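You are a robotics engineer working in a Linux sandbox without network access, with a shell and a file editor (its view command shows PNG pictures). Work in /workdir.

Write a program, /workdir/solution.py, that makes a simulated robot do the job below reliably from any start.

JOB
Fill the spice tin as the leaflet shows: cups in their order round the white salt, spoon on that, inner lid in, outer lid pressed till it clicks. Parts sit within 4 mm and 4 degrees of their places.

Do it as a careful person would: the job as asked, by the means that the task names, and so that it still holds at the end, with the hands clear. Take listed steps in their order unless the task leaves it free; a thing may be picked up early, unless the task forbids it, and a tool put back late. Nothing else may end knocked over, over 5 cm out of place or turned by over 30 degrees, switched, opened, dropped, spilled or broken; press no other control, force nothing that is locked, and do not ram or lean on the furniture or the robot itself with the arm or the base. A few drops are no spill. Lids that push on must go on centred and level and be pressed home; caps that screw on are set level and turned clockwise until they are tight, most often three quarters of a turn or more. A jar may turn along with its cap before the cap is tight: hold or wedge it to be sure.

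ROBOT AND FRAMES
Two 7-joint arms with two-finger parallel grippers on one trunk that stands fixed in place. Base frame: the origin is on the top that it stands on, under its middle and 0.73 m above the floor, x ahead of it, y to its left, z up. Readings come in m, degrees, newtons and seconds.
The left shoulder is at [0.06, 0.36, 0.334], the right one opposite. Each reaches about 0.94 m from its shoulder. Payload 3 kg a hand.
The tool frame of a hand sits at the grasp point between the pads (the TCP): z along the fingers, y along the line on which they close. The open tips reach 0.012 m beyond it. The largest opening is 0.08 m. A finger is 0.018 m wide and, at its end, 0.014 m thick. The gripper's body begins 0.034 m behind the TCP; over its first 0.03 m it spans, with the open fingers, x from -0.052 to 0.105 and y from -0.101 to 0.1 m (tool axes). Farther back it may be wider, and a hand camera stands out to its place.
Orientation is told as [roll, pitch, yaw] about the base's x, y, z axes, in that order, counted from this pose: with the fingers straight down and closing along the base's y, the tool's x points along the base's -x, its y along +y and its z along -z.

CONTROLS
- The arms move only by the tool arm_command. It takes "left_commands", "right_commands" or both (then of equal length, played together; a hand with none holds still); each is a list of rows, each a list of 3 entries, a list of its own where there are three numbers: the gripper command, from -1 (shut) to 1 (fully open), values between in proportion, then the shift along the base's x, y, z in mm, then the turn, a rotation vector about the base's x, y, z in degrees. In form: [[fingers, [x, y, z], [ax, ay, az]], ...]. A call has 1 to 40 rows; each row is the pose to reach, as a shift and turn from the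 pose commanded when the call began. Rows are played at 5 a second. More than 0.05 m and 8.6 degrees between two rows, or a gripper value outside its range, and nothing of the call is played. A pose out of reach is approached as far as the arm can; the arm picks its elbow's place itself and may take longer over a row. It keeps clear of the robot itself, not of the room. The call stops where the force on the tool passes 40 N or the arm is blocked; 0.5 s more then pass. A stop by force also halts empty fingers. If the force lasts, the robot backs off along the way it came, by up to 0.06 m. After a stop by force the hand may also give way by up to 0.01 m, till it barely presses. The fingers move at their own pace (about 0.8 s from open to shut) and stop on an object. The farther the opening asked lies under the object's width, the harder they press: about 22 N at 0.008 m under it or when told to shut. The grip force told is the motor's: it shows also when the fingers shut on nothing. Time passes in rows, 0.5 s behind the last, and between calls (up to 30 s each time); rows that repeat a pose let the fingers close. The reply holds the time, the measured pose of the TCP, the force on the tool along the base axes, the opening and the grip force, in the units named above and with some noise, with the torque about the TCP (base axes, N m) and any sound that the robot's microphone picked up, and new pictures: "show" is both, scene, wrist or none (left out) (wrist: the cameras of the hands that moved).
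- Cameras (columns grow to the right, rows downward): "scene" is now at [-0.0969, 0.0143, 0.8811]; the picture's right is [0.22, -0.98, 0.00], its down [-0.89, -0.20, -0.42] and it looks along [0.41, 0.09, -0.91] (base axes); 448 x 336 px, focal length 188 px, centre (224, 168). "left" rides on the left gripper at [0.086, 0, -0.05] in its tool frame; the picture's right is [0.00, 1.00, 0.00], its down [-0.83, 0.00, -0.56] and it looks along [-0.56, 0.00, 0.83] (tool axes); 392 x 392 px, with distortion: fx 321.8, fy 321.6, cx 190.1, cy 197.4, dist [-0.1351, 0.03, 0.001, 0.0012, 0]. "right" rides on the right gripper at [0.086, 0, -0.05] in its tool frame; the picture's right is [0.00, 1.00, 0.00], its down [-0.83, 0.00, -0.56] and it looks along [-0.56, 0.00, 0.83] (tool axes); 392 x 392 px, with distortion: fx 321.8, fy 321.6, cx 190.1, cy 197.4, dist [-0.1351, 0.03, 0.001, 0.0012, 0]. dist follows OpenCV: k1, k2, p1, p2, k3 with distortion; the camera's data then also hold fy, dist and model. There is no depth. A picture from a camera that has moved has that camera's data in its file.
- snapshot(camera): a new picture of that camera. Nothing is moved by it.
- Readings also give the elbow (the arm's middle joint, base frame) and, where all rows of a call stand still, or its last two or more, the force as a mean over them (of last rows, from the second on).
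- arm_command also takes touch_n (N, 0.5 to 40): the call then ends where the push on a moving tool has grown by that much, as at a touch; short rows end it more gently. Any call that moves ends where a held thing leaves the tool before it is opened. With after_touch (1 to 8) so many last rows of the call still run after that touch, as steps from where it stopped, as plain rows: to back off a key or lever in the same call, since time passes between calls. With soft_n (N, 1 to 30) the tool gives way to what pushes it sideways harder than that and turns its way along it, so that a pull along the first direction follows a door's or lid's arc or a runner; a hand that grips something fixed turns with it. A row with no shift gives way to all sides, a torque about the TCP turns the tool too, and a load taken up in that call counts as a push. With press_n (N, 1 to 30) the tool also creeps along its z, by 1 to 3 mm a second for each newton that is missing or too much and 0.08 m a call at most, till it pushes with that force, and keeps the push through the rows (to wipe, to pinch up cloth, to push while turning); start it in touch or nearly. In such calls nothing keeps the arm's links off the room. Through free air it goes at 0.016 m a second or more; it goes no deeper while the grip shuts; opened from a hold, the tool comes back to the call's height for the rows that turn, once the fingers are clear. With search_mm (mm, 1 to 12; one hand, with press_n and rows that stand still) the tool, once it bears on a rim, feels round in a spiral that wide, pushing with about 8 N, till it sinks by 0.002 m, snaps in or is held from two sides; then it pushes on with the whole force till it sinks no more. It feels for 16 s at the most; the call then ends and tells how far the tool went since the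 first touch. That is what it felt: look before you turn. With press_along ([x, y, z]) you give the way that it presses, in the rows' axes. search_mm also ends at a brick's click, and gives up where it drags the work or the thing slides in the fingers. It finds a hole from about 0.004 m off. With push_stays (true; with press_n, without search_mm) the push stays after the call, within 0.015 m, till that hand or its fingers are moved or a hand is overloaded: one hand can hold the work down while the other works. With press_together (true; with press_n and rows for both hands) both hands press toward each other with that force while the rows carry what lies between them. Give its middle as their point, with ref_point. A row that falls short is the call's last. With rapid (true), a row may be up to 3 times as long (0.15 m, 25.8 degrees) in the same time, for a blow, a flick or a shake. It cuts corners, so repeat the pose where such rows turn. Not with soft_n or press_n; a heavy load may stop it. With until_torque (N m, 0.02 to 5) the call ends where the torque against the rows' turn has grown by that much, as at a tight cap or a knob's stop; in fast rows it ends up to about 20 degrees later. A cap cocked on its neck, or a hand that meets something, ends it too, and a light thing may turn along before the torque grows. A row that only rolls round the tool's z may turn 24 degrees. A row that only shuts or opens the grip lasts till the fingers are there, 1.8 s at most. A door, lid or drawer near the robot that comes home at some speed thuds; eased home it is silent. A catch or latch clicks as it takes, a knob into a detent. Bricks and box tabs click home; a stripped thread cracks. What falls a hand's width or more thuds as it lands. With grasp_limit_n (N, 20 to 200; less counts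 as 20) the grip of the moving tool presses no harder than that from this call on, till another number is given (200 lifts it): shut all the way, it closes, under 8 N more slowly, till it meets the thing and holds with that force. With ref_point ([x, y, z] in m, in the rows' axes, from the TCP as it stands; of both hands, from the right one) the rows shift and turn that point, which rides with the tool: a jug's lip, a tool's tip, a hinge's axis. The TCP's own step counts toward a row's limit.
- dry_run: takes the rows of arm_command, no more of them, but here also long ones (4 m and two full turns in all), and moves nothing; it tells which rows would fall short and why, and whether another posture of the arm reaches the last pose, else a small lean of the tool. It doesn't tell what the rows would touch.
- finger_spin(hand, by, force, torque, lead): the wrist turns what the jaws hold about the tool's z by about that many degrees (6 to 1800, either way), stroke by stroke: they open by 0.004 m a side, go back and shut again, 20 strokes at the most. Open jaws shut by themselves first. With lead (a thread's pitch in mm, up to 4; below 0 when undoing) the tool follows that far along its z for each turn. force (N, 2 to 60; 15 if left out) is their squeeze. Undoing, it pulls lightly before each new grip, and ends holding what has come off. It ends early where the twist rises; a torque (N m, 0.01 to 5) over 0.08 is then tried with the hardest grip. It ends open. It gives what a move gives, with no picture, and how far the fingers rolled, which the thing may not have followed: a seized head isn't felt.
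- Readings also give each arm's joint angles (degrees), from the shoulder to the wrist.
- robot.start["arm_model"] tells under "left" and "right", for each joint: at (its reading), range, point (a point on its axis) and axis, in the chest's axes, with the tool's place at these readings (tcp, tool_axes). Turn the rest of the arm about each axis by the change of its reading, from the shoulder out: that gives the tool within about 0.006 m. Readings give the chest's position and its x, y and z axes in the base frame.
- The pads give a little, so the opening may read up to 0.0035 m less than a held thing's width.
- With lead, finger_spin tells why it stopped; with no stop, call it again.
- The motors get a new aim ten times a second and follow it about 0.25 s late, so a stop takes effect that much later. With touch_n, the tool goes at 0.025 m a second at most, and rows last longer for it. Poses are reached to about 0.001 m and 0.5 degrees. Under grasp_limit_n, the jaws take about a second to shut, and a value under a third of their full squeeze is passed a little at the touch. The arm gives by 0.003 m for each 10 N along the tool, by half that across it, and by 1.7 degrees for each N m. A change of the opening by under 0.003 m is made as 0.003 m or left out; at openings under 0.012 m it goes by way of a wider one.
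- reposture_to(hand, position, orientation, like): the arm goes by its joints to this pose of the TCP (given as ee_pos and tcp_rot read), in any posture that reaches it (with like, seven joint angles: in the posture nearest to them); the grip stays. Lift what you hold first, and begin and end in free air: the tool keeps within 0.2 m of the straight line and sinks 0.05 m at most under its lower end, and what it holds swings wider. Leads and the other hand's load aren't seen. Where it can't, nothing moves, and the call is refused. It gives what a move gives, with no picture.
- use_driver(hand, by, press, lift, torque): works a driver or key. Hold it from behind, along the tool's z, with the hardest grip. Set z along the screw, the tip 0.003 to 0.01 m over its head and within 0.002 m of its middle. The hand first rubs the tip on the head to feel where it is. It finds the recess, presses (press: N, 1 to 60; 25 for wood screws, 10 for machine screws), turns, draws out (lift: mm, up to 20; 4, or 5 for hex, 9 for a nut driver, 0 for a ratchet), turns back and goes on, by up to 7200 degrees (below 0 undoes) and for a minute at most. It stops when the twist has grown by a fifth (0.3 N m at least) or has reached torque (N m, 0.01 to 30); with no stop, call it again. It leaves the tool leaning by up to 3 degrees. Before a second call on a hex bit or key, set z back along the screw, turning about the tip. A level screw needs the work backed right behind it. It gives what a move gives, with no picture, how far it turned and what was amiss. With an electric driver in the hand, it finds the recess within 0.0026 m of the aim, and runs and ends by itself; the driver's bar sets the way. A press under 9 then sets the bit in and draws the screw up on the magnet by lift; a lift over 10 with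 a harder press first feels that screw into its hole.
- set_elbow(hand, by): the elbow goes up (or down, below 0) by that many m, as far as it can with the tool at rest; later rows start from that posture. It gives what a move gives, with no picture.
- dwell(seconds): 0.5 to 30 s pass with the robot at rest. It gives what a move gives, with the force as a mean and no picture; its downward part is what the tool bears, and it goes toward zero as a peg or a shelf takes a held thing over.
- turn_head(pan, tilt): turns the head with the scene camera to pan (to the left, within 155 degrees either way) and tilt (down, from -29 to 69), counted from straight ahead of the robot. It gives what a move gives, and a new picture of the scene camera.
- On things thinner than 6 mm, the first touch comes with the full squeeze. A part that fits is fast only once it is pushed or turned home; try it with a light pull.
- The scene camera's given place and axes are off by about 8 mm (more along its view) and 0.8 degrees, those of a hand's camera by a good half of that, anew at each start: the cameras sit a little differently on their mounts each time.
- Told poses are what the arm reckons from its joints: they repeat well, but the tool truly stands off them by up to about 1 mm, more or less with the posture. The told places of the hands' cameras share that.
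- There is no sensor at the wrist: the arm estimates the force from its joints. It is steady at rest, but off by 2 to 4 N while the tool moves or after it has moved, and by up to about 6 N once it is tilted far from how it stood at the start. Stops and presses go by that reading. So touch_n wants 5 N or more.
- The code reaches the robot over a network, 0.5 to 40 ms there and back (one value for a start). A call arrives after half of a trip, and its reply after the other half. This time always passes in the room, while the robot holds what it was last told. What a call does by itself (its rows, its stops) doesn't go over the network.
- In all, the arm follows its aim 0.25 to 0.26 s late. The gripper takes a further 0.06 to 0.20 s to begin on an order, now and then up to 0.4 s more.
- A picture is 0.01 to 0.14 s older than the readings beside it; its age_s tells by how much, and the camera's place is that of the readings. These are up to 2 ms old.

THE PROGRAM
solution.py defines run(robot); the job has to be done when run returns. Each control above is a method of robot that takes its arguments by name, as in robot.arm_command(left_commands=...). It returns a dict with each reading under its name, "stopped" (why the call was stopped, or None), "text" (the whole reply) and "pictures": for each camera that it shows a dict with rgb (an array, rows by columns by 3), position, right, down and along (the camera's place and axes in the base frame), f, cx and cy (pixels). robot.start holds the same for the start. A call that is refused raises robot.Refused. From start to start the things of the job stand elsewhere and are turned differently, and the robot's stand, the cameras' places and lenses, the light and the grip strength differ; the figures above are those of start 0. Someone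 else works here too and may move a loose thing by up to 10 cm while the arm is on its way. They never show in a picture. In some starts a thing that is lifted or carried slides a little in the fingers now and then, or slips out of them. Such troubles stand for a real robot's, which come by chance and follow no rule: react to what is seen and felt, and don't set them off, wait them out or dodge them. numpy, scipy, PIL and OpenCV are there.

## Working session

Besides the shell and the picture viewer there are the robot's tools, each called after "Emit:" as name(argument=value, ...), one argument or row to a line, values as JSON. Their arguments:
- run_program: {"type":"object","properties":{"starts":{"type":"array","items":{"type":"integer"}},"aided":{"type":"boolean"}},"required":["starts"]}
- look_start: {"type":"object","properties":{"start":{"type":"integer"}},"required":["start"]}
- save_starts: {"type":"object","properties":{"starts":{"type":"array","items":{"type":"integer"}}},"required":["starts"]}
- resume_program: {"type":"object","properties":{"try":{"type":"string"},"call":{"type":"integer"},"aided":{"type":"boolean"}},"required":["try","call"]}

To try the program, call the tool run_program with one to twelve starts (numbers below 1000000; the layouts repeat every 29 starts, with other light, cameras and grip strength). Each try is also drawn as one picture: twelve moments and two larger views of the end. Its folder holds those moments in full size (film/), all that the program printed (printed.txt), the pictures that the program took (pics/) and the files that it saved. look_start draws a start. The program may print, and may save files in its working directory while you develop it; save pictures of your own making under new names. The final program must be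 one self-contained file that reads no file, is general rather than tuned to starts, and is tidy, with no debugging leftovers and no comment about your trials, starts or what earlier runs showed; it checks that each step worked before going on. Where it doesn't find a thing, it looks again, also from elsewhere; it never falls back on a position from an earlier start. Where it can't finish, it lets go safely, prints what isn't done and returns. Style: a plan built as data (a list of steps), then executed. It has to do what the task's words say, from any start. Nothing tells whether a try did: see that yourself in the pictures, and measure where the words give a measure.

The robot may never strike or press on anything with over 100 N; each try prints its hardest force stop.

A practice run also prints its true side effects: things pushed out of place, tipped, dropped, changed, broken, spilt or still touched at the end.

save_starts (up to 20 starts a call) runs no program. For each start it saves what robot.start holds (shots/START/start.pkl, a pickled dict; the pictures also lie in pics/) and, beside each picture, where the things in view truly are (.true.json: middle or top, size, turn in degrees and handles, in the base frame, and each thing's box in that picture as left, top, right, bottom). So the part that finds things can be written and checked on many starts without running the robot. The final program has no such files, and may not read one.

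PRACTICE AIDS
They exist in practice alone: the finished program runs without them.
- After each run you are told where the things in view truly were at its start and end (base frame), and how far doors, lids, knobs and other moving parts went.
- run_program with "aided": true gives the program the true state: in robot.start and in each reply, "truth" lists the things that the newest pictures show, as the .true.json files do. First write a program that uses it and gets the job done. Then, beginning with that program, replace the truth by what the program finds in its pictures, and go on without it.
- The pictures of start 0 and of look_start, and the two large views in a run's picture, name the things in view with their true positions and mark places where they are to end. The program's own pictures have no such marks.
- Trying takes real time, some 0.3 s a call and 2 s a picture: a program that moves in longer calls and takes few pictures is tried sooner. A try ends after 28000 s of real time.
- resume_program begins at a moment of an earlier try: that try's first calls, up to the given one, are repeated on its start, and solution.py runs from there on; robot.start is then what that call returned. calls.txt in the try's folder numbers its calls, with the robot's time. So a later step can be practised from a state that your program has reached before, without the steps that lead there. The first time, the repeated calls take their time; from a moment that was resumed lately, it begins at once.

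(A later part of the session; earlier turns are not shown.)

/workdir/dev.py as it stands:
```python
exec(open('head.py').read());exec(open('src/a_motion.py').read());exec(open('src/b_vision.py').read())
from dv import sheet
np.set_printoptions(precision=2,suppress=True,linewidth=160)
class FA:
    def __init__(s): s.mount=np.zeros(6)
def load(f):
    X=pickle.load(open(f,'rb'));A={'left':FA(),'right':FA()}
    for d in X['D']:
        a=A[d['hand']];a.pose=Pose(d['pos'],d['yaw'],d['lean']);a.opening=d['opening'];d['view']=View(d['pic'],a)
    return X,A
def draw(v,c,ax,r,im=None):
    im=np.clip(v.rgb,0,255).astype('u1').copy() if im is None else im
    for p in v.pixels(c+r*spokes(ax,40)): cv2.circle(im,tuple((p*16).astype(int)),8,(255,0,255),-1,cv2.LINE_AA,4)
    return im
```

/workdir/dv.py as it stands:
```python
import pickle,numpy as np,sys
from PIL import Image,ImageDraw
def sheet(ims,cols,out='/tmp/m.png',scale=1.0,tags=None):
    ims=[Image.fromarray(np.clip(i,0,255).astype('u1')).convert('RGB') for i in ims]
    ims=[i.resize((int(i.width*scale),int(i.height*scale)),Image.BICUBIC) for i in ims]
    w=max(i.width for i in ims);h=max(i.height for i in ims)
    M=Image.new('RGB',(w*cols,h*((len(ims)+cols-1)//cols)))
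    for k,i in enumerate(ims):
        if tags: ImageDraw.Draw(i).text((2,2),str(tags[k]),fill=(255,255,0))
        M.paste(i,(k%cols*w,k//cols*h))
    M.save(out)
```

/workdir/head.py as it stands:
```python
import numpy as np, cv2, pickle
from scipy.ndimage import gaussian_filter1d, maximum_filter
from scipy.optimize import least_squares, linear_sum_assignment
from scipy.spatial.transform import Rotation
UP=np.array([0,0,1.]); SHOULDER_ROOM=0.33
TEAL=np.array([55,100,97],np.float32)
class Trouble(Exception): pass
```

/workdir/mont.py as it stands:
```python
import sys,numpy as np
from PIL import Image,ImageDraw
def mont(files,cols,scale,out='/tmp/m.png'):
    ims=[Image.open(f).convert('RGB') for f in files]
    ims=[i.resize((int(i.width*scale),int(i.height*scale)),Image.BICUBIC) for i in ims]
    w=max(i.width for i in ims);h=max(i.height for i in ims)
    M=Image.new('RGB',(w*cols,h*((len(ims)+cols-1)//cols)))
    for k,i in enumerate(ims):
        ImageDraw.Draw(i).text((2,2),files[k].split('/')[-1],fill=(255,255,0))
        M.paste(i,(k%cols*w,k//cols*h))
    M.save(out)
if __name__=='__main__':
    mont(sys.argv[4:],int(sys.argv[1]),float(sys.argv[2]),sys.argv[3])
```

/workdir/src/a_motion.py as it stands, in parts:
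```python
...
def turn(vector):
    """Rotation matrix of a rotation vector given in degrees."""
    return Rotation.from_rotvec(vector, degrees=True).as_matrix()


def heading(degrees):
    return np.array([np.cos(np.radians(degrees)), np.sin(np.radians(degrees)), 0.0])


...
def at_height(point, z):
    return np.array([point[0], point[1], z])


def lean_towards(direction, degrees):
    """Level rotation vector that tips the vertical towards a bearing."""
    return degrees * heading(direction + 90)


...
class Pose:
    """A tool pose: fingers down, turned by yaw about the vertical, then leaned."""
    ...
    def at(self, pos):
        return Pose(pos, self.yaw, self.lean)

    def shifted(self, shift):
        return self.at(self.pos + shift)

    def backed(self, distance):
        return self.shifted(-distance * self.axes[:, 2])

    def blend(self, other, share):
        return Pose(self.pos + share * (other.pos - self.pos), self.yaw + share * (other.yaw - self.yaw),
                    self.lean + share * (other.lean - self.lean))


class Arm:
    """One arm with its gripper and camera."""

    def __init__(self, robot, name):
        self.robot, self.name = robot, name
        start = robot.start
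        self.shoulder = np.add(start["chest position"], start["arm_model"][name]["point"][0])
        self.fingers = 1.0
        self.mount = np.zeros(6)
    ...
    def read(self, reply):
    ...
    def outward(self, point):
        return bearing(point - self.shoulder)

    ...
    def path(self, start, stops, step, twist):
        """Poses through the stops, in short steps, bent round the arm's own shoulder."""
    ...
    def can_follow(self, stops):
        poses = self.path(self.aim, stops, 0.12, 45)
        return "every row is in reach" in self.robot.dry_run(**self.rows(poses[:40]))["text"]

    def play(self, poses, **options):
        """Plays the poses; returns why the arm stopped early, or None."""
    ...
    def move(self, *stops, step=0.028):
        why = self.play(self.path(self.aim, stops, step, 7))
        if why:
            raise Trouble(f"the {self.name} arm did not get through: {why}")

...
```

```bash
cd /workdir && ls pics runs/002_start1/pics runs/004_start1/pics runs/005_start1/pics | head -80; cat runs/002_start1/calls.txt | head -30; python3 - <<'E'
import json,glob
for s in range(29):
    T={}
    for f in sorted(glob.glob(f'shots/{s}/pics/*.true.json')):
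        for t in json.load(open(f))['things']: T[t['name']]=t
    print(s,[T[k]['yaw'] if k in T else None for k in ('spice tin','spice spoon','teal styling board','spice tin leaflet')],end='; ')
E
```

```text
pics:

runs/002_start1/pics:
000_left.json
000_left.png
000_right.json
000_right.png
000_scene.json
000_scene.png

runs/004_start1/pics:
000_left.json
000_left.png
000_right.json
000_right.png
000_scene.json
000_scene.png
005_left.json
005_left.png
007_left.json
007_left.png
009_left.json
009_left.png
012_left.json
012_left.png
014_left.json
014_left.png
016_left.json
016_left.png
020_left.json
020_left.png
022_left.json
022_left.png
026_left.json
026_left.png
030_left.json
030_left.png
032_left.json
032_left.png
036_right.json
036_right.png
038_right.json
038_right.png
041_right.json
041_right.png
044_right.json
044_right.png

runs/005_start1/pics:
000_left.json
000_left.png
000_right.json
000_right.png
000_scene.json
000_scene.png
008_right.json
008_right.png
010_right.json
010_right.png
013_right.json
013_right.png
020_left.json
020_left.png
031_left.json
031_left.png
032_left.json
032_left.png
033_left.json
033_left.png
034_left.json
034_left.png
038_left.json
038_left.png
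0 [-90.0, None, None, None]; 1 [-90.0, -90.0, -90.0, -90.0]; 2 [-6.0, None, -91.0, -90.0]; 3 [-90.0, None, None, None]; 4 [87.0, None, -90.0, -90.0]; 5 [-18.0, None, -90.0, -90.0]; 6 [-91.0, None, None, None]; 7 [83.0, -90.0, -90.0, -90.0]; 8 [-90.0, -90.0, None, None]; 9 [-92.0, None, -90.0, -91.0]; 10 [174.0, -90.0, -90.0, -90.0]; 11 [-90.0, -88.0, None, None]; 12 [-90.0, None, -90.0, -90.0]; 13 [-90.0, None, None, None]; 14 [-173.0, None, None, None]; 15 [-89.0, None, -89.0, -90.0]; 16 [-91.0, -91.0, -91.0, -90.0]; 17 [-91.0, None, None, -90.0]; 18 [-91.0, None, None, -90.0]; 19 [91.0, None, -91.0, -90.0]; 20 [-2.0, None, -91.0, -90.0]; 21 [-90.0, None, None, -90.0]; 22 [-90.0, None, None, None]; 23 [4.0, None, None, -90.0]; 24 [-90.0, -90.0, -90.0, -90.0]; 25 [-90.0, None, -90.0, -90.0]; 26 [-89.0, None, -89.0, -90.0]; 27 [-90.0, None, None, -90.0]; 28 [-90.0, None, -90.0, -90.0]; cat: runs/002_start1/calls.txt: No such file or directory
```

```bash
cd /workdir && python3 mont.py 6 0.6 /tmp/m.png runs/004_start1/pics/0{05,07,09,12,14,16,20,22,26,30,32}_left.png runs/004_start1/pics/0{36,38,41,44}_right.png runs/005_start1/pics/0{08,10,13}_right.png runs/005_start1/pics/0{20,31,32,33,34,38}_left.png; ls /tmp/*.png
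```

```text
/tmp/m.png
/tmp/m1.png
```

View /tmp/m.png

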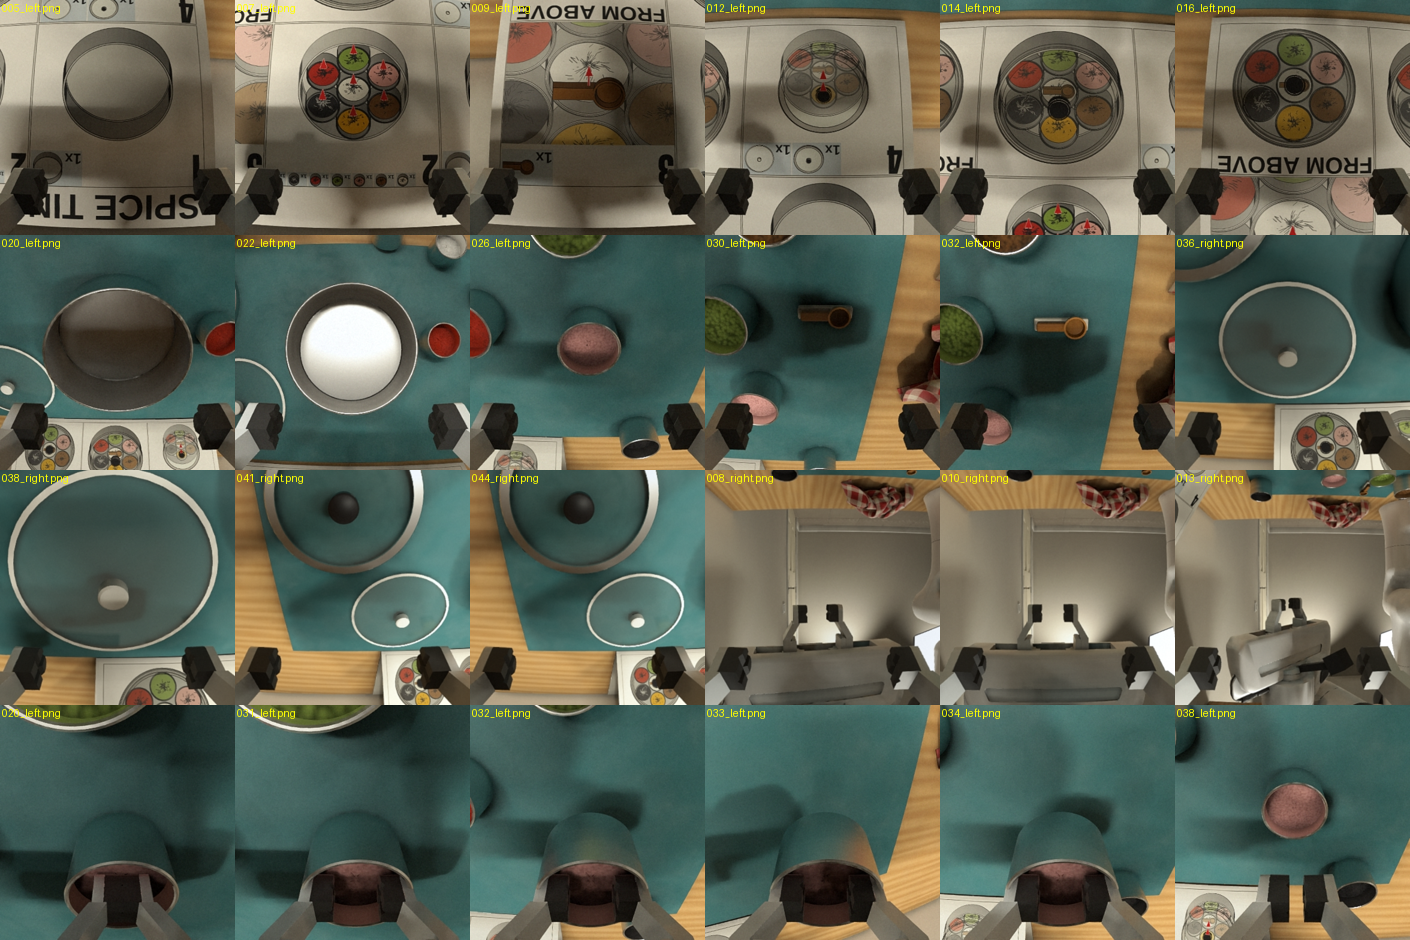

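```bash
cd /workdir && cat > t4.py <<'E'
from dev import *
ims=[];tags=[]
for s in (0,13,16,20):
    X,A=load(f'runs/009_start{s}/data.pkl')
    for d in X['D']:
        if 'lid' in d['tag'] or 'spoon' in d['tag']: ims.append(d['view'].rgb*1.3);tags.append(f"{s} {d['tag']} {d['pos'].round(2)}")
sheet(ims,5,'/tmp/m.png',0.9,tags)
E
python3 t4.py
```

```text
(no output)
```

View /tmp/m.png

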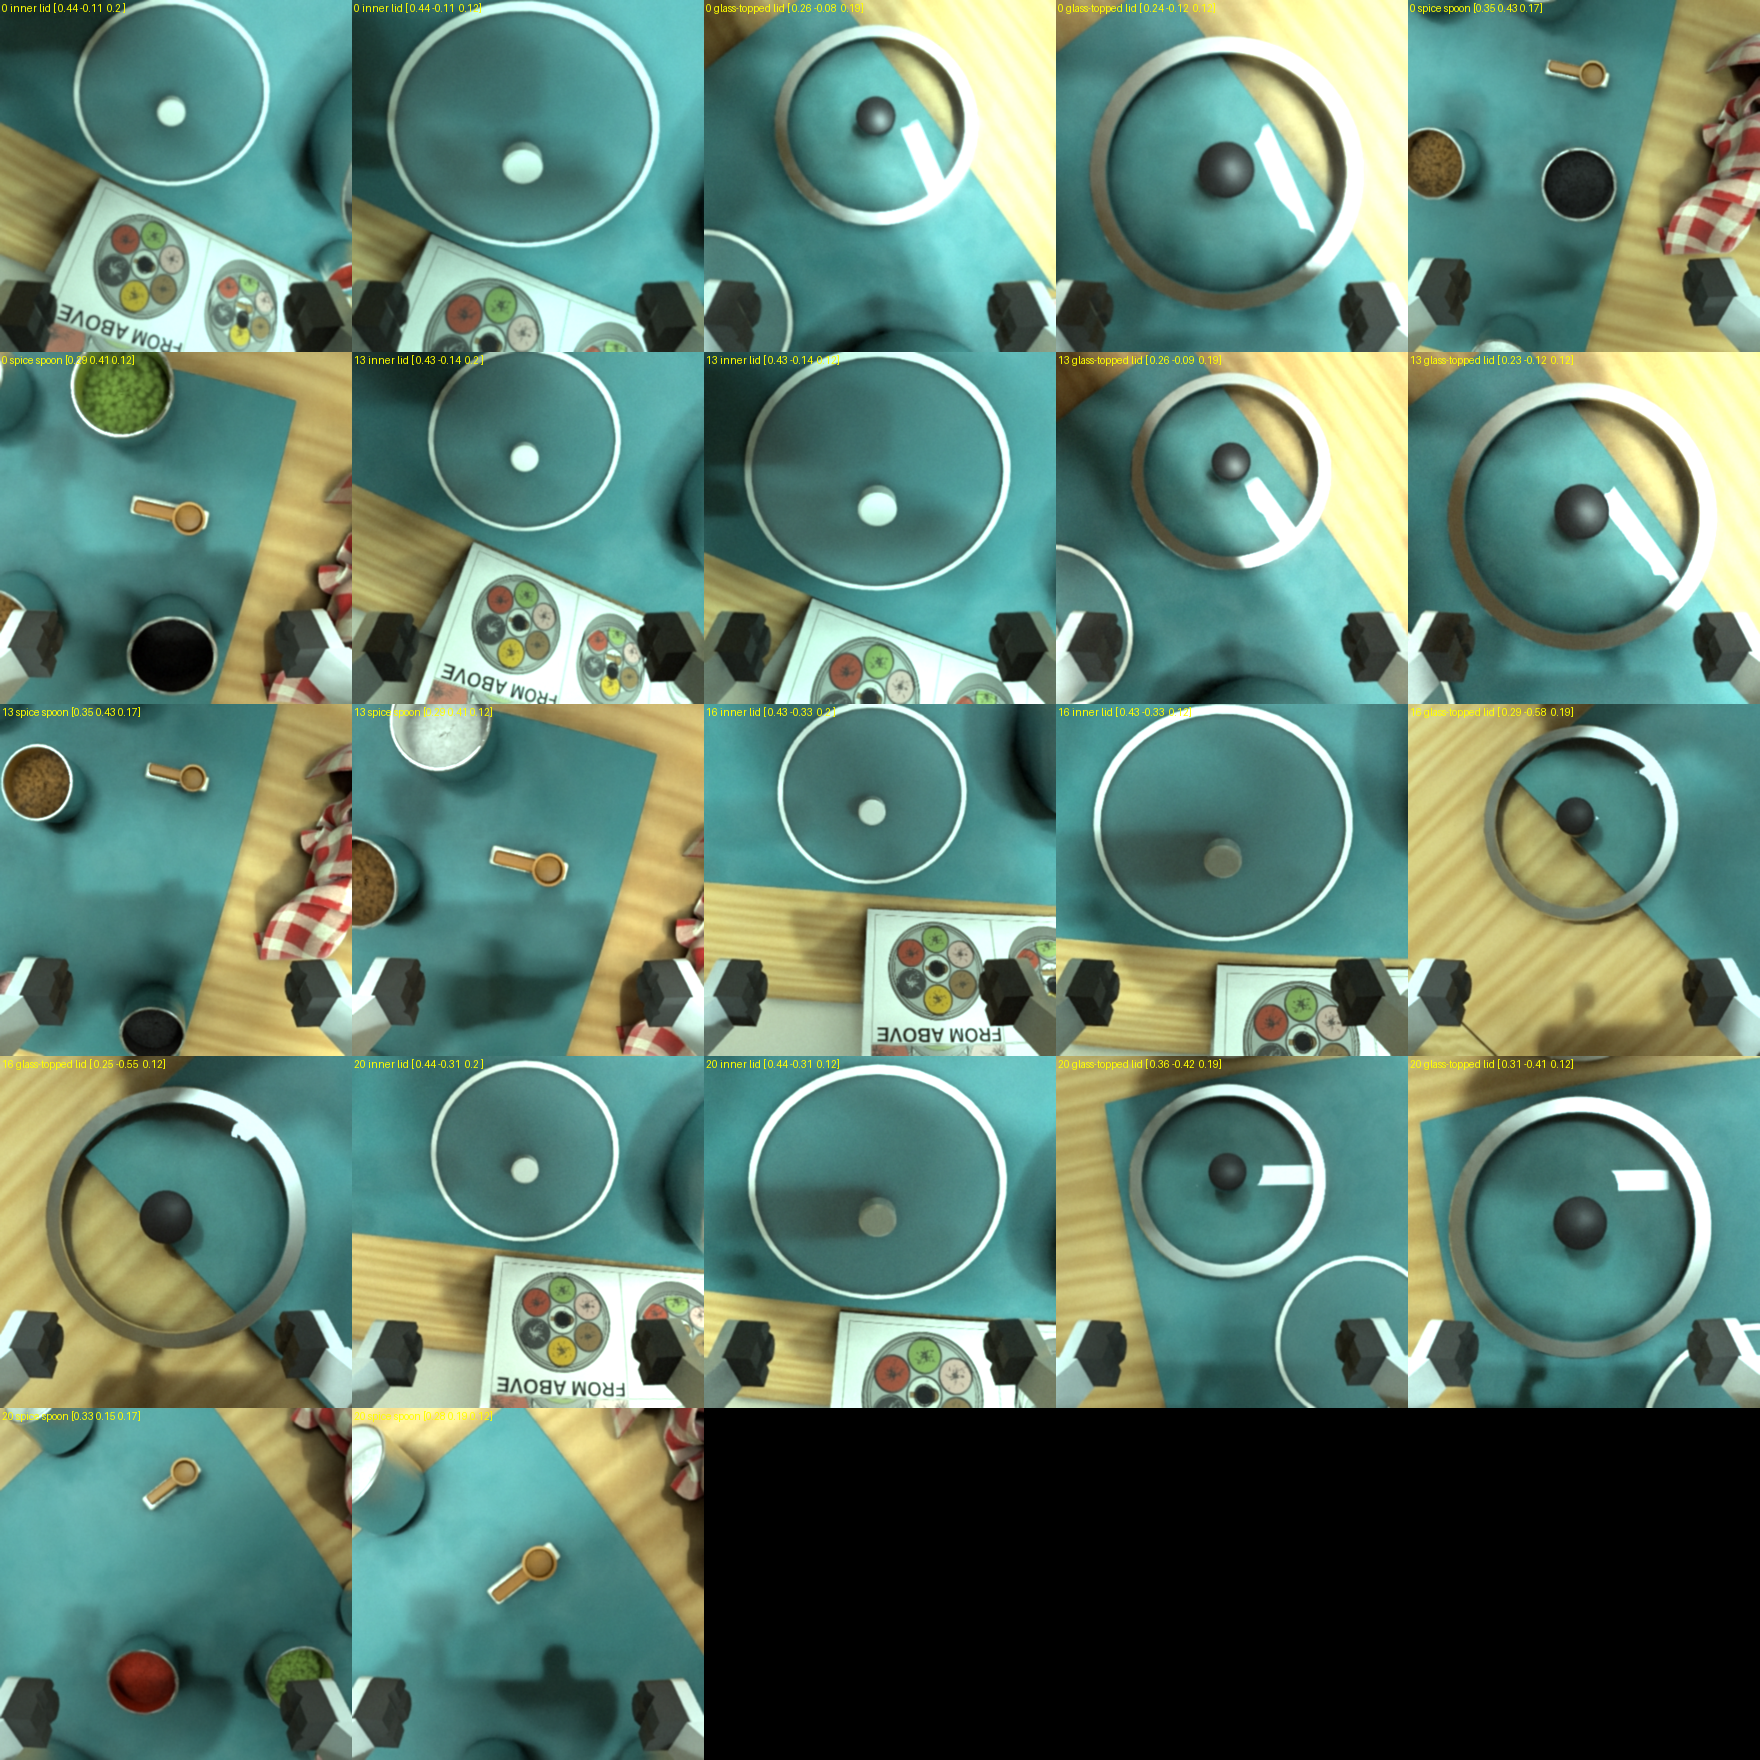

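```bash
cd /workdir && python3 - <<'E'
s=open('src/a_motion.py').read()
old=s[s.index("    def blend(self"):s.index("class Arm:")]
new='''    def swung(self, degrees):
        """The pose turned about the vertical through the tool's point."""
        return Pose(self.pos, self.yaw + degrees, turn(degrees * UP) @ self.lean)

    def blend(self, other, share):
        yaw = self.yaw + share * (other.yaw - self.yaw)
        first, last = self.swung(yaw - self.yaw), other.swung(yaw - other.yaw)
        return Pose(self.pos + share * (other.pos - self.pos), yaw, first.lean + share * (last.lean - first.lean))


'''
open('src/a_motion.py','w').write(s.replace(old,new))
E
cat > exp1.py <<'E'
def run(robot):
    L,R=Arm(robot,'left'),Arm(robot,'right')
    T={t['name']:t for t in robot.start['truth']};D=[]
    def snap(a,tag):
        r=robot.snapshot(camera=a.name)
        T.update({t['name']:t for t in r['truth']})
        D.append(dict(tag=tag,hand=a.name,pic=r['pictures'][a.name],pos=a.pose.pos,yaw=a.pose.yaw,lean=a.pose.lean,opening=a.opening,truth=dict(T)))
    def C(n): return np.array(T[n]['centre'])
    def say(a,tag,why=None): print(tag,why,a.pose.pos.round(4),a.opening,a.reply[a.name+'_force'],[l for l in a.reply['text'].split('\n') if 'sound' in l or 'click' in l])
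    def grip(a,w,**o):
        a.fingers=w/0.04-1;a.play([a.aim]*3,**o)
    def down(a,p,n=6): return a.play(a.path(a.aim,[p],0.01,3),touch_n=n)
    try:
        L.move(Pose([0.3,0.7,0.28],45));R.move(Pose([0.48,-0.38,0.29],0))
        # side views
        for n,yaw,z in(('inner lid',60,0.09),('glass-topped lid',-160+360-360,0.09)):
            c=C(n);p=Pose(at_height(c-0.11*heading(yaw),z),yaw,lean_towards(yaw+180,30))
            if R.can_follow([p.shifted(0.1*UP),p]):
                R.move(p.shifted(0.1*UP),p);snap(R,n);R.move(p.shifted(0.1*UP))
            else: print('no side',n)
        # inner lid onto empty tin floor is skipped; outer lid on the tin
        c=C('glass-topped lid');az=R.outward(c);p=Pose(at_height(c,0.039),az,lean_towards(az,30))
        R.move(Pose([0.42,-0.38,0.25],az,p.lean),p.backed(0.09));grip(R,0.05);snap(R,'hover')
        say(R,'down',down(R,p));snap(R,'at');grip(R,0);say(R,'grip');R.move(p.shifted(0.1*UP));snap(R,'held');print(T['glass-topped lid'])
        t=C('spice tin');q=p.swung(R.outward(t)-az).at(at_height(t,0.14))
        R.move(p.at([0.40,-0.40,0.16]),q);snap(R,'over');print(T['glass-topped lid'])
        say(R,'set',down(R,q.at(at_height(t,0.085))));snap(R,'set');print(T['glass-topped lid'])
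        grip(R,0.05);R.move(R.aim.backed(0.09));snap(R,'after');print(T['glass-topped lid'],T['spice tin'])
        c=C('glass-topped lid');p=Pose(at_height(c,0.16),R.outward(c));grip(R,0);R.move(p)
        say(R,'touch',down(R,p.at(at_height(c,0.11))))
        for f in(8,14,20,26,30):
            say(R,f'press {f}',R.play([R.aim]*10,press_n=f));R.aim=R.pose
        print(R.reply['text'])
        R.move(p);grip(R,0.08);R.move(p.shifted(0.05*UP));snap(R,'pressed');print(T['glass-topped lid'],T['spice tin'])
        R.move(Pose([0.48,-0.38,0.29],0))
        # lowest height of a leaned hand
        for lean in(50,62,75):
            p=Pose([0.18,0.80,0.12],75,lean_towards(75,lean));L.move(p)
            p=Pose([0.40,0.28,0.12],20,lean_towards(20,lean)) if 0 else p
            break
        L.move(Pose([0.36,0.36,0.2],0))
        snap(L,'x');c=C('spice spoon')
        p=Pose(at_height(c+[0.02,0.11,0],0.09),-90,lean_towards(90,30))
        p=Pose(at_height(c+[0.10,0.06,0],0.1),-140,lean_towards(40,30))
        if L.can_follow([p.shifted(0.1*UP),p]): L.move(p.shifted(0.1*UP),p);snap(L,'spoonside');L.move(p.shifted(0.1*UP))
        else: print('no spoon side')
    except Trouble as e: print(e)
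    pickle.dump(dict(start=robot.start['pictures']['scene'],D=D),open('data.pkl','wb'))
E
cat head.py src/a_motion.py exp1.py > solution.py
```

```text
(no output)
```

Emit:
run_program(
  starts=[1],
  aided=true,
)

```text
start 1: the program ran to its end; ended at 54 s after 31 calls; force stops 1, the hardest at 40 N; side effects: none; picture: runs/010_start1/film.png
truly, at the start (base frame, m): spice tin middle [0.346, -0.12, 0.047], turned -90.0 degrees; salt cup middle [0.176, 0.04, 0.031], turned -25.0 degrees; turmeric cup middle [0.146, -0.057, 0.027], turned -114.0 degrees; nigella cup middle [0.513, 0.203, 0.031], turned 75.0 degrees; chilli cup middle [0.332, 0.021, 0.031], turned 78.0 degrees; fennel cup middle [0.251, 0.115, 0.031], turned -90.0 degrees; rock salt cup middle [0.351, 0.129, 0.031], turned 165.0 degrees; cumin cup middle [0.166, 0.166, 0.031], turned -37.0 degrees; spice spoon middle [0.251, 0.205, 0.025], turned -90.0 degrees; inner lid middle [0.443, -0.312, 0.023], turned -90.0 degrees; glass-topped lid middle [0.266, -0.405, 0.031], turned -90.0 degrees; spice tin leaflet middle [0.648, -0.122, 0.133], turned -90.0 degrees; teal styling board middle [0.351, -0.12, 0.006], turned -90.0 degrees
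truly, at the end (base frame, m): spice tin middle [0.346, -0.12, 0.047], turned -90.0 degrees; salt cup middle [0.176, 0.04, 0.031], turned -25.0 degrees; turmeric cup middle [0.146, -0.057, 0.027], turned -114.0 degrees; nigella cup middle [0.513, 0.203, 0.031], turned 75.0 degrees; chilli cup middle [0.332, 0.021, 0.031], turned 78.0 degrees; fennel cup middle [0.251, 0.115, 0.031], turned -90.0 degrees; rock salt cup middle [0.351, 0.129, 0.031], turned 165.0 degrees; cumin cup middle [0.166, 0.166, 0.031], turned -37.0 degrees; spice spoon middle [0.251, 0.205, 0.025], turned -90.0 degrees; inner lid middle [0.443, -0.312, 0.023], turned -90.0 degrees; glass-topped lid middle [0.346, -0.12, 0.092], turned -38.0 degrees; teal styling board middle [0.351, -0.12, 0.006], turned -90.0 degrees; spice tin leaflet middle [0.648, -0.122, 0.133], turned -90.0 degrees; red towel middle [0.271, 0.378, 0.025], its own corners [[0.364, 0.306, 0.001], [0.257, 0.398, 0.001], [0.221, 0.312, 0.001], [0.352, 0.422, 0.001]], 21% lying open
-0.4049  0.0407] 0.0311 [-1.4, 0.9, 1.5] []
{'name': 'glass-topped lid', 'centre': [0.265, -0.405, 0.128], 'size': [0.183, 0.183, 0.037], 'yaw': -90.0, 'tilt': 0, 'foot_top_z': [0.11, 0.147]}
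{'name': 'glass-topped lid', 'centre': [0.345, -0.121, 0.129], 'size': [0.183, 0.183, 0.037], 'yaw': -38.0, 'tilt': 0, 'foot_top_z': [0.11, 0.149]}
set stopped in row 5 (right hand): the force on the tool changed by as much as was asked; the commanded pose now lies on the row's line, as far along as the tool got [ 0.3456 -0.1203  0.1018] 0.0311 [-2.8, -0.9, 0.9] []
{'name': 'glass-topped lid', 'centre': [0.345, -0.12, 0.092], 'size': [0.183, 0.183, 0.037], 'yaw': -38.0, 'tilt': 0, 'foot_top_z': [0.073, 0.111]}
{'name': 'glass-topped lid', 'centre': [0.345, -0.12, 0.092], 'size': [0.183, 0.183, 0.037], 'yaw': -38.0, 'tilt': 0, 'foot_top_z': [0.073, 0.11]} {'name': 'spice tin', 'centre': [0.345, -0.12, 0.047], 'size': [0.175, 0.175, 0.07], 'yaw': -90.0, 'tilt': 0, 'foot_top_z': [0.012, 0.082]}
touch stopped in row 5 (right hand): the force on the tool passed its limit at 40 N (the readings are from after the stop); the commanded pose is now the measured one [ 0.3454 -0.1198  0.1228] 0.0 [-0.5, 0.3, 2.2] []
press 8 None [ 0.3454 -0.1197  0.1228] 0.0 [-2.1, -0.9, 8.1] []
press 14 None [ 0.3455 -0.1197  0.1228] 0.0 [-3.7, -2.4, 14.1] []
press 20 None [ 0.3457 -0.1195  0.1227] 0.0 [-5.4, -3.8, 20.1] []
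press 26 None [ 0.3459 -0.1194  0.1227] 0.0 [-4.5, -4.5, 28.1] []
press 30 None [ 0.3459 -0.1194  0.1229] 0.0 [-5.1, -5.2, 31.0] []
time: 53.5
left_ee_pos: [0.2995, 0.6997, 0.2798]
left_tcp_rot: [0.0, -0.1, 45.0]
left_force: [-0.3, 1.1, 0.0]
left_mean force: [-0.33, 1.08, 0.03]
left_ft_torque: [-0.05, -0.14, 0.08]
left_opening: 0.0799
left_grip_force: 0.0
left_joint angles: [-18.2, -23.4, -36.0, 146.8, -16.9, 53.6, 3.3]
left_elbow: [-0.0161, 0.3861, 0.6509]
right_ee_pos: [0.3459, -0.1194, 0.1229]
right_tcp_rot: [-0.1, -0.1, 40.3]
right_force: [-5.1, -5.2, 31.0]
right_mean force: [-4.99, -5.17, 30.1]
right_ft_torque: [-0.1, 0.18, 0.01]
right_opening: 0.0
right_grip_force: 0.3
right_joint angles: [17.7, -3.5, 23.3, 161.1, 3.5, 22.1, -2.6]
right_elbow: [0.104, -0.312, 0.6539]
right joints allow a turn about the tool's z of: [120.0, -200.0]
chest position: [0.0, 0.0002, 0.3341]
chest axes: [[1.0, 0.0, 0.0003], [0.0, 1.0, -0.0001], [-0.0003, 0.0001, 1.0]]
head pan, tilt: [-18.3, 63.8]
stops so far: 1, the hardest at 40 N
the right arm did not get through: the pose is out of reach
```

```bash
cd /workdir && head -c 1500 runs/010_start1/printed.txt; cat runs/010_start1/calls.txt | cut -c1-200; cat > t4.py <<'E'
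from dev import *
import sys
ims=[];tags=[]
X,A=load(sys.argv[1]+'/data.pkl')
for d in X['D']:
    ims.append(d['pic']['rgb']*1.3);tags.append(f"{d['tag']} {d['pos'].round(3)}")
sheet(ims,4,'/tmp/m.png',1.2,tags)
E
python3 t4.py runs/010_start1
```

```text
no side glass-topped lid
down stopped in row 9 (right hand): the force on the tool changed by as much as was asked; the commanded pose now lies on the row's line, as far along as the tool got [ 0.2664 -0.405   0.0406] 0.05 [-0.8, 1.9, 1.1] []
grip None [ 0.2665 -0.4049  0.0407] 0.0311 [-1.4, 0.9, 1.5] []
{'name': 'glass-topped lid', 'centre': [0.265, -0.405, 0.128], 'size': [0.183, 0.183, 0.037], 'yaw': -90.0, 'tilt': 0, 'foot_top_z': [0.11, 0.147]}
{'name': 'glass-topped lid', 'centre': [0.345, -0.121, 0.129], 'size': [0.183, 0.183, 0.037], 'yaw': -38.0, 'tilt': 0, 'foot_top_z': [0.11, 0.149]}
set stopped in row 5 (right hand): the force on the tool changed by as much as was asked; the commanded pose now lies on the row's line, as far along as the tool got [ 0.3456 -0.1203  0.1018] 0.0311 [-2.8, -0.9, 0.9] []
{'name': 'glass-topped lid', 'centre': [0.345, -0.12, 0.092], 'size': [0.183, 0.183, 0.037], 'yaw': -38.0, 'tilt': 0, 'foot_top_z': [0.073, 0.111]}
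{'name': 'glass-topped lid', 'centre': [0.345, -0.12, 0.092], 'size': [0.183, 0.183, 0.037], 'yaw': -38.0, 'tilt': 0, 'foot_top_z': [0.073, 0.11]} {'name': 'spice tin', 'centre': [0.345, -0.12, 0.047], 'size': [0.175, 0.175, 0.07], 'yaw': -90.0, 'tilt': 0, 'foot_top_z': [0.012, 0.082]}
touch stopped in row 5 (right hand): the force on the tool passed its limit at 40 N (the readings are from after the stop); the commanded pose is now the measured one [ 0.3454 -0.1198  0.1228] 0.0 [-0.5, 0.3, 2.2] []
press 8 None [ 0.3454 -0.11 4.9 s arm_command
2 6.5 s arm_command
3 6.5 s dry_run
4 10.4 s arm_command
5 10.4 s snapshot
6 11.8 s arm_command
7 11.8 s dry_run
8 17.3 s arm_command
9 18.8 s arm_command
10 18.9 s snapshot
11 23.4 s arm_command
12 23.4 s snapshot
13 24.9 s arm_command
14 26.3 s arm_command
15 26.3 s snapshot
16 30.2 s arm_command
17 30.2 s snapshot
18 32.6 s arm_command
19 32.7 s snapshot
20 34.0 s arm_command
21 35.3 s arm_command
22 35.3 s snapshot
23 37.1 s arm_command
24 38.6 s arm_command
25 40.9 s arm_command
26 43.4 s arm_command
27 46.0 s arm_command
28 48.5 s arm_command
29 51.0 s arm_command
30 53.5 s arm_command
31 54.5 s arm_command
```

View /tmp/m.png

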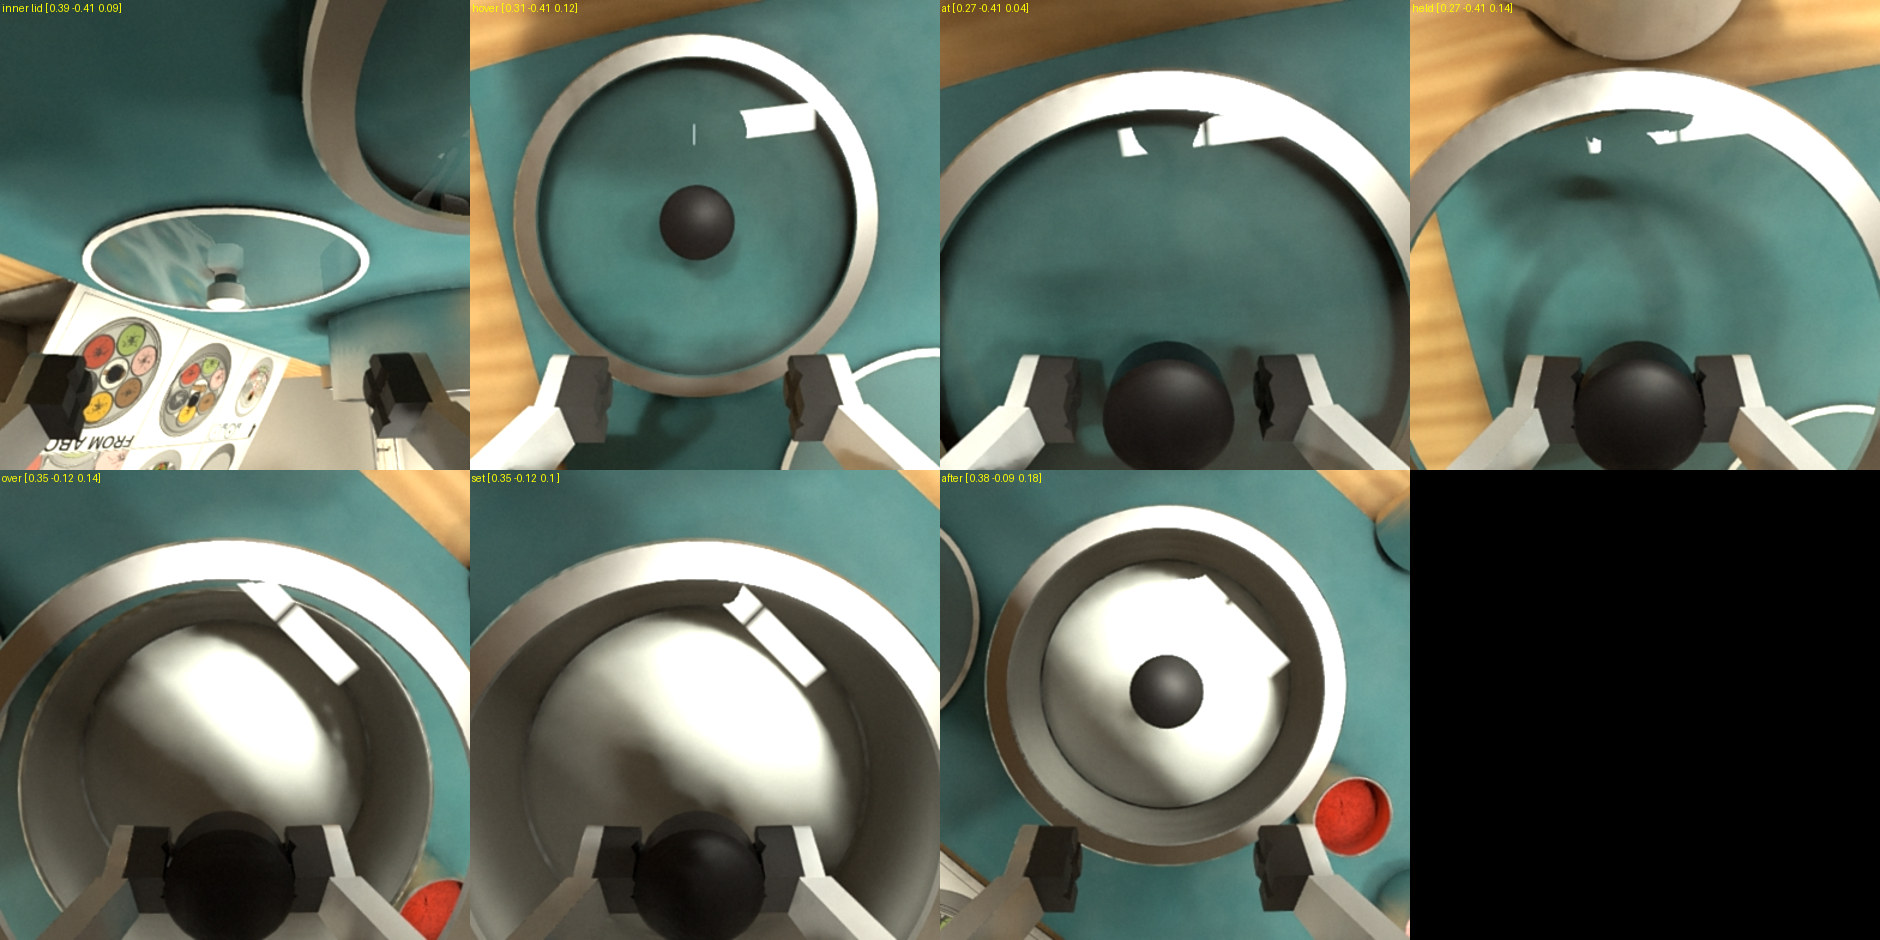

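```bash
cd /workdir && cat > spy.py <<'E'
class Spy:
    def __init__(s,r): s.r=r;s.start=r.start;s.Refused=r.Refused;s.n=0;s.f=open('spy.txt','w')
    def __getattr__(s,k):
        def g(**a):
            o=getattr(s.r,k)(**a);s.n+=1
            std=('time','left_','right_','chest','head pan','right joints','left joints','stops so far')
            hands=[h for h in('left','right') if h+'_commands' in a or a.get('camera')==h]
            h=hands[0] if hands else 'left'
            s.f.write(f"{s.n} {k} {h} { {x:y for x,y in a.items() if 'commands' not in x} } t={o.get('time')} {o.get(h+'_ee_pos')} {o.get(h+'_tcp_rot')} o={o.get(h+'_opening')} F={o.get(h+'_force')} "+' | '.join(l for l in o['text'].split('\n') if not l.startswith(std))[:400]+'\n');s.f.flush()
            return o
        return g
E
python3 - <<'E'
s=open('exp1.py').read()
s=s.replace("    L,R=Arm","    robot=Spy(robot)\n    L,R=Arm")
s=s.replace("def down(a,p,n=6): return a.play(a.path(a.aim,[p],0.01,3),touch_n=n)","def down(a,p,n=6): return a.play(a.path(a.aim,[p],0.0015,3),touch_n=n)")
s=s.replace("at_height(c,0.039)","at_height(c,0.042)")
s=s.replace("R.move(p);grip(R,0.08)","R.play(R.path(R.aim,[p],0.02,5));R.move(p);grip(R,0.08)").replace("        print(R.reply['text'])\n","        print(R.reply.keys())\n")
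a=s.index("        for lean in(50");b=s.index("        L.move(Pose([0.36,0.36")
s=s[:a]+'''        for lean in(50,62,75):
            p=Pose([0.25,0.70,0.12],60,lean_towards(60,lean));L.move(p)
            L.play(L.path(L.aim,[p.at([0.25,0.70,0.0])],0.003,3),touch_n=6);say(L,f'lean {lean}');snap(L,'low');L.play(L.path(L.aim,[p],0.02,5))
'''+s[b:]
open('exp1.py','w').write(s)
E
cat head.py spy.py src/a_motion.py exp1.py > solution.py
```

```text
(no output)
```

Emit:
run_program(
  starts=[1],
  aided=true,
)

```text
start 1: the program ran to its end; ended at 124 s after 55 calls; force stops 0; side effects: none; picture: runs/011_start1/film.png
truly, at the start (base frame, m): spice tin middle [0.346, -0.12, 0.047], turned -90.0 degrees; salt cup middle [0.176, 0.04, 0.031], turned -25.0 degrees; turmeric cup middle [0.146, -0.057, 0.027], turned -114.0 degrees; nigella cup middle [0.513, 0.203, 0.031], turned 75.0 degrees; chilli cup middle [0.332, 0.021, 0.031], turned 78.0 degrees; fennel cup middle [0.251, 0.115, 0.031], turned -90.0 degrees; rock salt cup middle [0.351, 0.129, 0.031], turned 165.0 degrees; cumin cup middle [0.166, 0.166, 0.031], turned -37.0 degrees; spice spoon middle [0.251, 0.205, 0.025], turned -90.0 degrees; inner lid middle [0.443, -0.312, 0.023], turned -90.0 degrees; glass-topped lid middle [0.266, -0.405, 0.031], turned -90.0 degrees; spice tin leaflet middle [0.648, -0.122, 0.133], turned -90.0 degrees; teal styling board middle [0.351, -0.12, 0.006], turned -90.0 degrees
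truly, at the end (base frame, m): spice tin middle [0.347, -0.119, 0.047], turned -90.0 degrees; salt cup middle [0.176, 0.04, 0.031], turned -25.0 degrees; turmeric cup middle [0.146, -0.057, 0.027], turned -114.0 degrees; nigella cup middle [0.513, 0.203, 0.031], turned 75.0 degrees; chilli cup middle [0.332, 0.021, 0.031], turned 78.0 degrees; fennel cup middle [0.251, 0.115, 0.031], turned -90.0 degrees; rock salt cup middle [0.351, 0.129, 0.031], turned 165.0 degrees; cumin cup middle [0.166, 0.166, 0.031], turned -37.0 degrees; spice spoon middle [0.251, 0.205, 0.025], turned -90.0 degrees; inner lid middle [0.443, -0.312, 0.023], turned -90.0 degrees; glass-topped lid middle [0.346, -0.119, 0.092], turned -38.0 degrees; spoon rest middle [0.251, 0.205, 0.016], turned -90.0 degrees; red towel middle [0.271, 0.378, 0.025], its own corners [[0.364, 0.306, 0.001], [0.257, 0.398, 0.001], [0.221, 0.312, 0.001], [0.352, 0.422, 0.001]], 21% lying open; spice tin leaflet middle [0.648, -0.122, 0.133], turned -90.0 degrees; teal styling board middle [0.351, -0.12, 0.006], turned -90.0 degrees
 0.0311 [-0.4, 1.5, 0.3] []
{'name': 'glass-topped lid', 'centre': [0.265, -0.405, 0.13], 'size': [0.183, 0.183, 0.037], 'yaw': -90.0, 'tilt': 0, 'foot_top_z': [0.112, 0.149]}
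{'name': 'glass-topped lid', 'centre': [0.345, -0.12, 0.129], 'size': [0.183, 0.183, 0.037], 'yaw': -38.0, 'tilt': 0, 'foot_top_z': [0.11, 0.148]}
set stopped in row 28 (right hand): the force on the tool changed by as much as was asked; the commanded pose now lies on the row's line, as far along as the tool got [ 0.3458 -0.1201  0.1027] 0.0311 [-1.4, 0.1, -1.2] []
{'name': 'glass-topped lid', 'centre': [0.345, -0.12, 0.092], 'size': [0.183, 0.183, 0.037], 'yaw': -38.0, 'tilt': 0, 'foot_top_z': [0.073, 0.111]}
{'name': 'glass-topped lid', 'centre': [0.346, -0.12, 0.092], 'size': [0.183, 0.183, 0.037], 'yaw': -38.0, 'tilt': 0, 'foot_top_z': [0.073, 0.11]} {'name': 'spice tin', 'centre': [0.346, -0.12, 0.047], 'size': [0.175, 0.175, 0.07], 'yaw': -90.0, 'tilt': 0, 'foot_top_z': [0.012, 0.082]}
touch stopped in row 27 (right hand): the force on the tool changed by as much as was asked; the commanded pose now lies on the row's line, as far along as the tool got [ 0.3457 -0.1202  0.123 ] 0.0 [-2.3, -0.4, 0.2] []
press 8 None [ 0.346  -0.12    0.1229] 0.0 [-3.5, -1.5, 6.1] []
press 14 None [ 0.3461 -0.1199  0.1229] 0.0 [-5.7, -3.3, 12.7] []
press 20 None [ 0.3465 -0.1198  0.1228] 0.0 [-8.0, -5.1, 21.3] []
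press 26 None [ 0.3467 -0.1197  0.1228] 0.0 [-9.2, -3.6, 26.4] []
press 30 None [ 0.347  -0.1195  0.1228] 0.0 [-9.7, -4.3, 29.4] []
dict_keys(['stopped', 'text', 'time', 'left_ee_pos', 'left_tcp_rot', 'left_force', 'left_mean force', 'left_ft_torque', 'left_opening', 'left_grip_force', 'left_joint angles', 'left_elbow', 'right_ee_pos', 'right_tcp_rot', 'right_force', 'right_mean force', 'right_ft_torque', 'right_opening', 'right_grip_force', 'right_joint angles', 'right_elbow', "right joints allow a turn about the tool's z of", 'chest position', 'chest axes', 'head pan, tilt', 'truth', 'pictures'])
{'name': 'glass-topped lid', 'centre': [0.346, -0.119, 0.092], 'size': [0.183, 0.183, 0.037], 'yaw': -38.0, 'tilt': 0, 'foot_top_z': [0.073, 0.11]} {'name': 'spice tin', 'centre': [0.347, -0.119, 0.047], 'size': [0.175, 0.175, 0.07], 'yaw': -90.0, 'tilt': 0, 'foot_top_z': [0.012, 0.082]}
lean 50 None [ 2.495e-01  6.997e-01 -3.000e-04] 0.0799 [0.0, 0.7, 1.0] []
lean 62 None [2.497e-01 6.995e-01 1.000e-04] 0.0799 [1.0, 1.5, 0.6] []
lean 75 None [ 0.2499  0.6997 -0.    ] 0.0799 [0.6, 2.0, 0.7] []
```

```bash
cd /workdir && grep -v -e snapshot -e dry_run runs/011_start1/spy.txt | cut -c1-330 | tail -n +8; python3 t4.py runs/011_start1
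```

```text
12 arm_command right {'touch_n': 6} t=31.9 [0.2661, -0.4054, 0.0416] [0.0, 30.2, -12.4] o=0.05 F=[0.2, -1.0, -0.6] 
14 arm_command right {} t=33.3 [0.2663, -0.4054, 0.0416] [0.0, 30.2, -12.4] o=0.0311 F=[-0.4, 1.5, 0.3] 
15 arm_command right {} t=34.6 [0.2652, -0.4053, 0.1415] [0.0, 30.2, -12.4] o=0.0311 F=[-1.9, 0.2, -2.3] 
17 arm_command right {} t=38.6 [0.3449, -0.1199, 0.1402] [-0.1, 30.1, 39.8] o=0.0311 F=[-2.7, 0.0, -1.4] 
19 arm_command right {'touch_n': 6} t=44.6 [0.3458, -0.1201, 0.1027] [-0.1, 30.2, 39.7] o=0.0311 F=[-1.4, 0.1, -1.2] stopped in row 28 (right hand): the force on the tool changed by as much as was asked; the commanded pose now lies on the row's line, as far along as the tool got
21 arm_command right {} t=46.0 [0.3458, -0.1201, 0.1027] [-0.1, 30.2, 39.7] o=0.0502 F=[-1.5, -0.2, 0.0] heard: snap
22 arm_command right {} t=47.3 [0.3805, -0.0912, 0.1807] [0.0, 30.1, 39.8] o=0.0502 F=[-3.1, 0.3, -0.3] 
24 arm_command right {} t=49.1 [0.3805, -0.0913, 0.1804] [0.0, 30.1, 39.8] o=0.0 F=[-3.1, 0.1, -0.3] 
25 arm_command right {} t=50.6 [0.3458, -0.1202, 0.1602] [0.2, -0.2, 40.2] o=0.0 F=[-2.3, 0.7, -0.3] 
26 arm_command right {'touch_n': 6} t=56.5 [0.3457, -0.1202, 0.123] [0.1, -0.1, 40.2] o=0.0 F=[-2.3, -0.4, 0.2] stopped in row 27 (right hand): the force on the tool changed by as much as was asked; the commanded pose now lies on the row's line, as far along as the tool got
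27 arm_command right {'press_n': 8} t=59.1 [0.346, -0.12, 0.1229] [0.1, 0.0, 40.2] o=0.0 F=[-3.5, -1.5, 6.1] 
28 arm_command right {'press_n': 14} t=61.6 [0.3461, -0.1199, 0.1229] [0.0, 0.0, 40.2] o=0.0 F=[-5.7, -3.3, 12.7] 
29 arm_command right {'press_n': 20} t=64.1 [0.3465, -0.1198, 0.1228] [0.0, -0.1, 40.2] o=0.0 F=[-8.0, -5.1, 21.3] 
30 arm_command right {'press_n': 26} t=66.7 [0.3467, -0.1197, 0.1228] [0.0, -0.1, 40.2] o=0.0 F=[-9.2, -3.6, 26.4] 
31 arm_command right {'press_n': 30} t=69.2 [0.347, -0.1195, 0.1228] [0.0, -0.1, 40.2] o=0.0 F=[-9.7, -4.3, 29.4] 
32 arm_command right {} t=70.2 [0.3451, -0.1204, 0.1496] [0.1, -0.1, 40.2] o=0.0 F=[-0.1, 0.9, -0.5] 
33 arm_command right {} t=71.0 [0.3454, -0.1206, 0.1603] [0.1, -0.1, 39.7] o=0.0 F=[-0.3, -0.1, 1.2] 
34 arm_command right {} t=72.7 [0.3454, -0.1206, 0.1602] [0.1, -0.1, 39.7] o=0.0799 F=[-0.1, 0.1, 1.0] 
35 arm_command right {} t=73.6 [0.3459, -0.1207, 0.2101] [-0.1, 0.1, 39.7] o=0.0799 F=[-1.2, -1.2, 1.7] 
37 arm_command right {} t=76.4 [0.4793, -0.3807, 0.2896] [-0.2, 0.2, -0.4] o=0.0799 F=[-2.6, -0.7, 0.0] 
38 arm_command left {} t=78.9 [0.2501, 0.6994, 0.1197] [-0.1, 49.9, 60.1] o=0.0799 F=[1.4, 2.4, 1.3] 
39 arm_command left {'touch_n': 6} t=87.5 [0.2495, 0.6997, -0.0003] [0.0, 49.9, 60.1] o=0.0799 F=[0.0, 0.7, 1.0] 
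41 arm_command left {} t=89.2 [0.2494, 0.6998, 0.1201] [0.0, 49.7, 60.1] o=0.0799 F=[-0.4, 0.7, 0.3] 
42 arm_command left {} t=90.1 [0.2497, 0.7001, 0.1201] [0.0, 61.6, 60.0] o=0.0799 F=[0.9, 0.0, 1.0] 
43 arm_command left {'touch_n': 6} t=98.7 [0.2497, 0.6995, 0.0001] [0.0, 61.7, 60.0] o=0.0799 F=[1.0, 1.5, 0.6] 
45 arm_command left {} t=100.5 [0.2491, 0.6998, 0.1202] [-0.1, 61.8, 60.0] o=0.0799 F=[2.3, 2.6, -0.5] 
46 arm_command left {} t=101.5 [0.25, 0.6998, 0.1199] [0.0, 74.9, 59.9] o=0.0799 F=[0.7, 2.4, 1.0] 
47 arm_command left {'touch_n': 6} t=110.1 [0.2499, 0.6997, -0.0] [0.1, 75.0, 59.9] o=0.0799 F=[0.6, 2.0, 0.7] 
49 arm_command left {} t=111.8 [0.2493, 0.6992, 0.1196] [0.2, 74.9, 60.0] o=0.0799 F=[1.3, 0.3, -0.4] 
50 arm_command left {} t=116.4 [0.3595, 0.3596, 0.2] [0.1, -0.3, -0.1] o=0.0799 F=[-1.2, 1.9, -0.1] 
53 arm_command left {} t=122.7 [0.3509, 0.2643, 0.0999] [-0.1, -30.4, -140.0] o=0.0799 F=[0.8, 1.3, 0.5] 
55 arm_command left {} t=124.1 [0.3502, 0.2651, 0.2] [-0.1, -30.0, -139.9] o=0.0799 F=[-0.3, 0.8, -0.5] 
```

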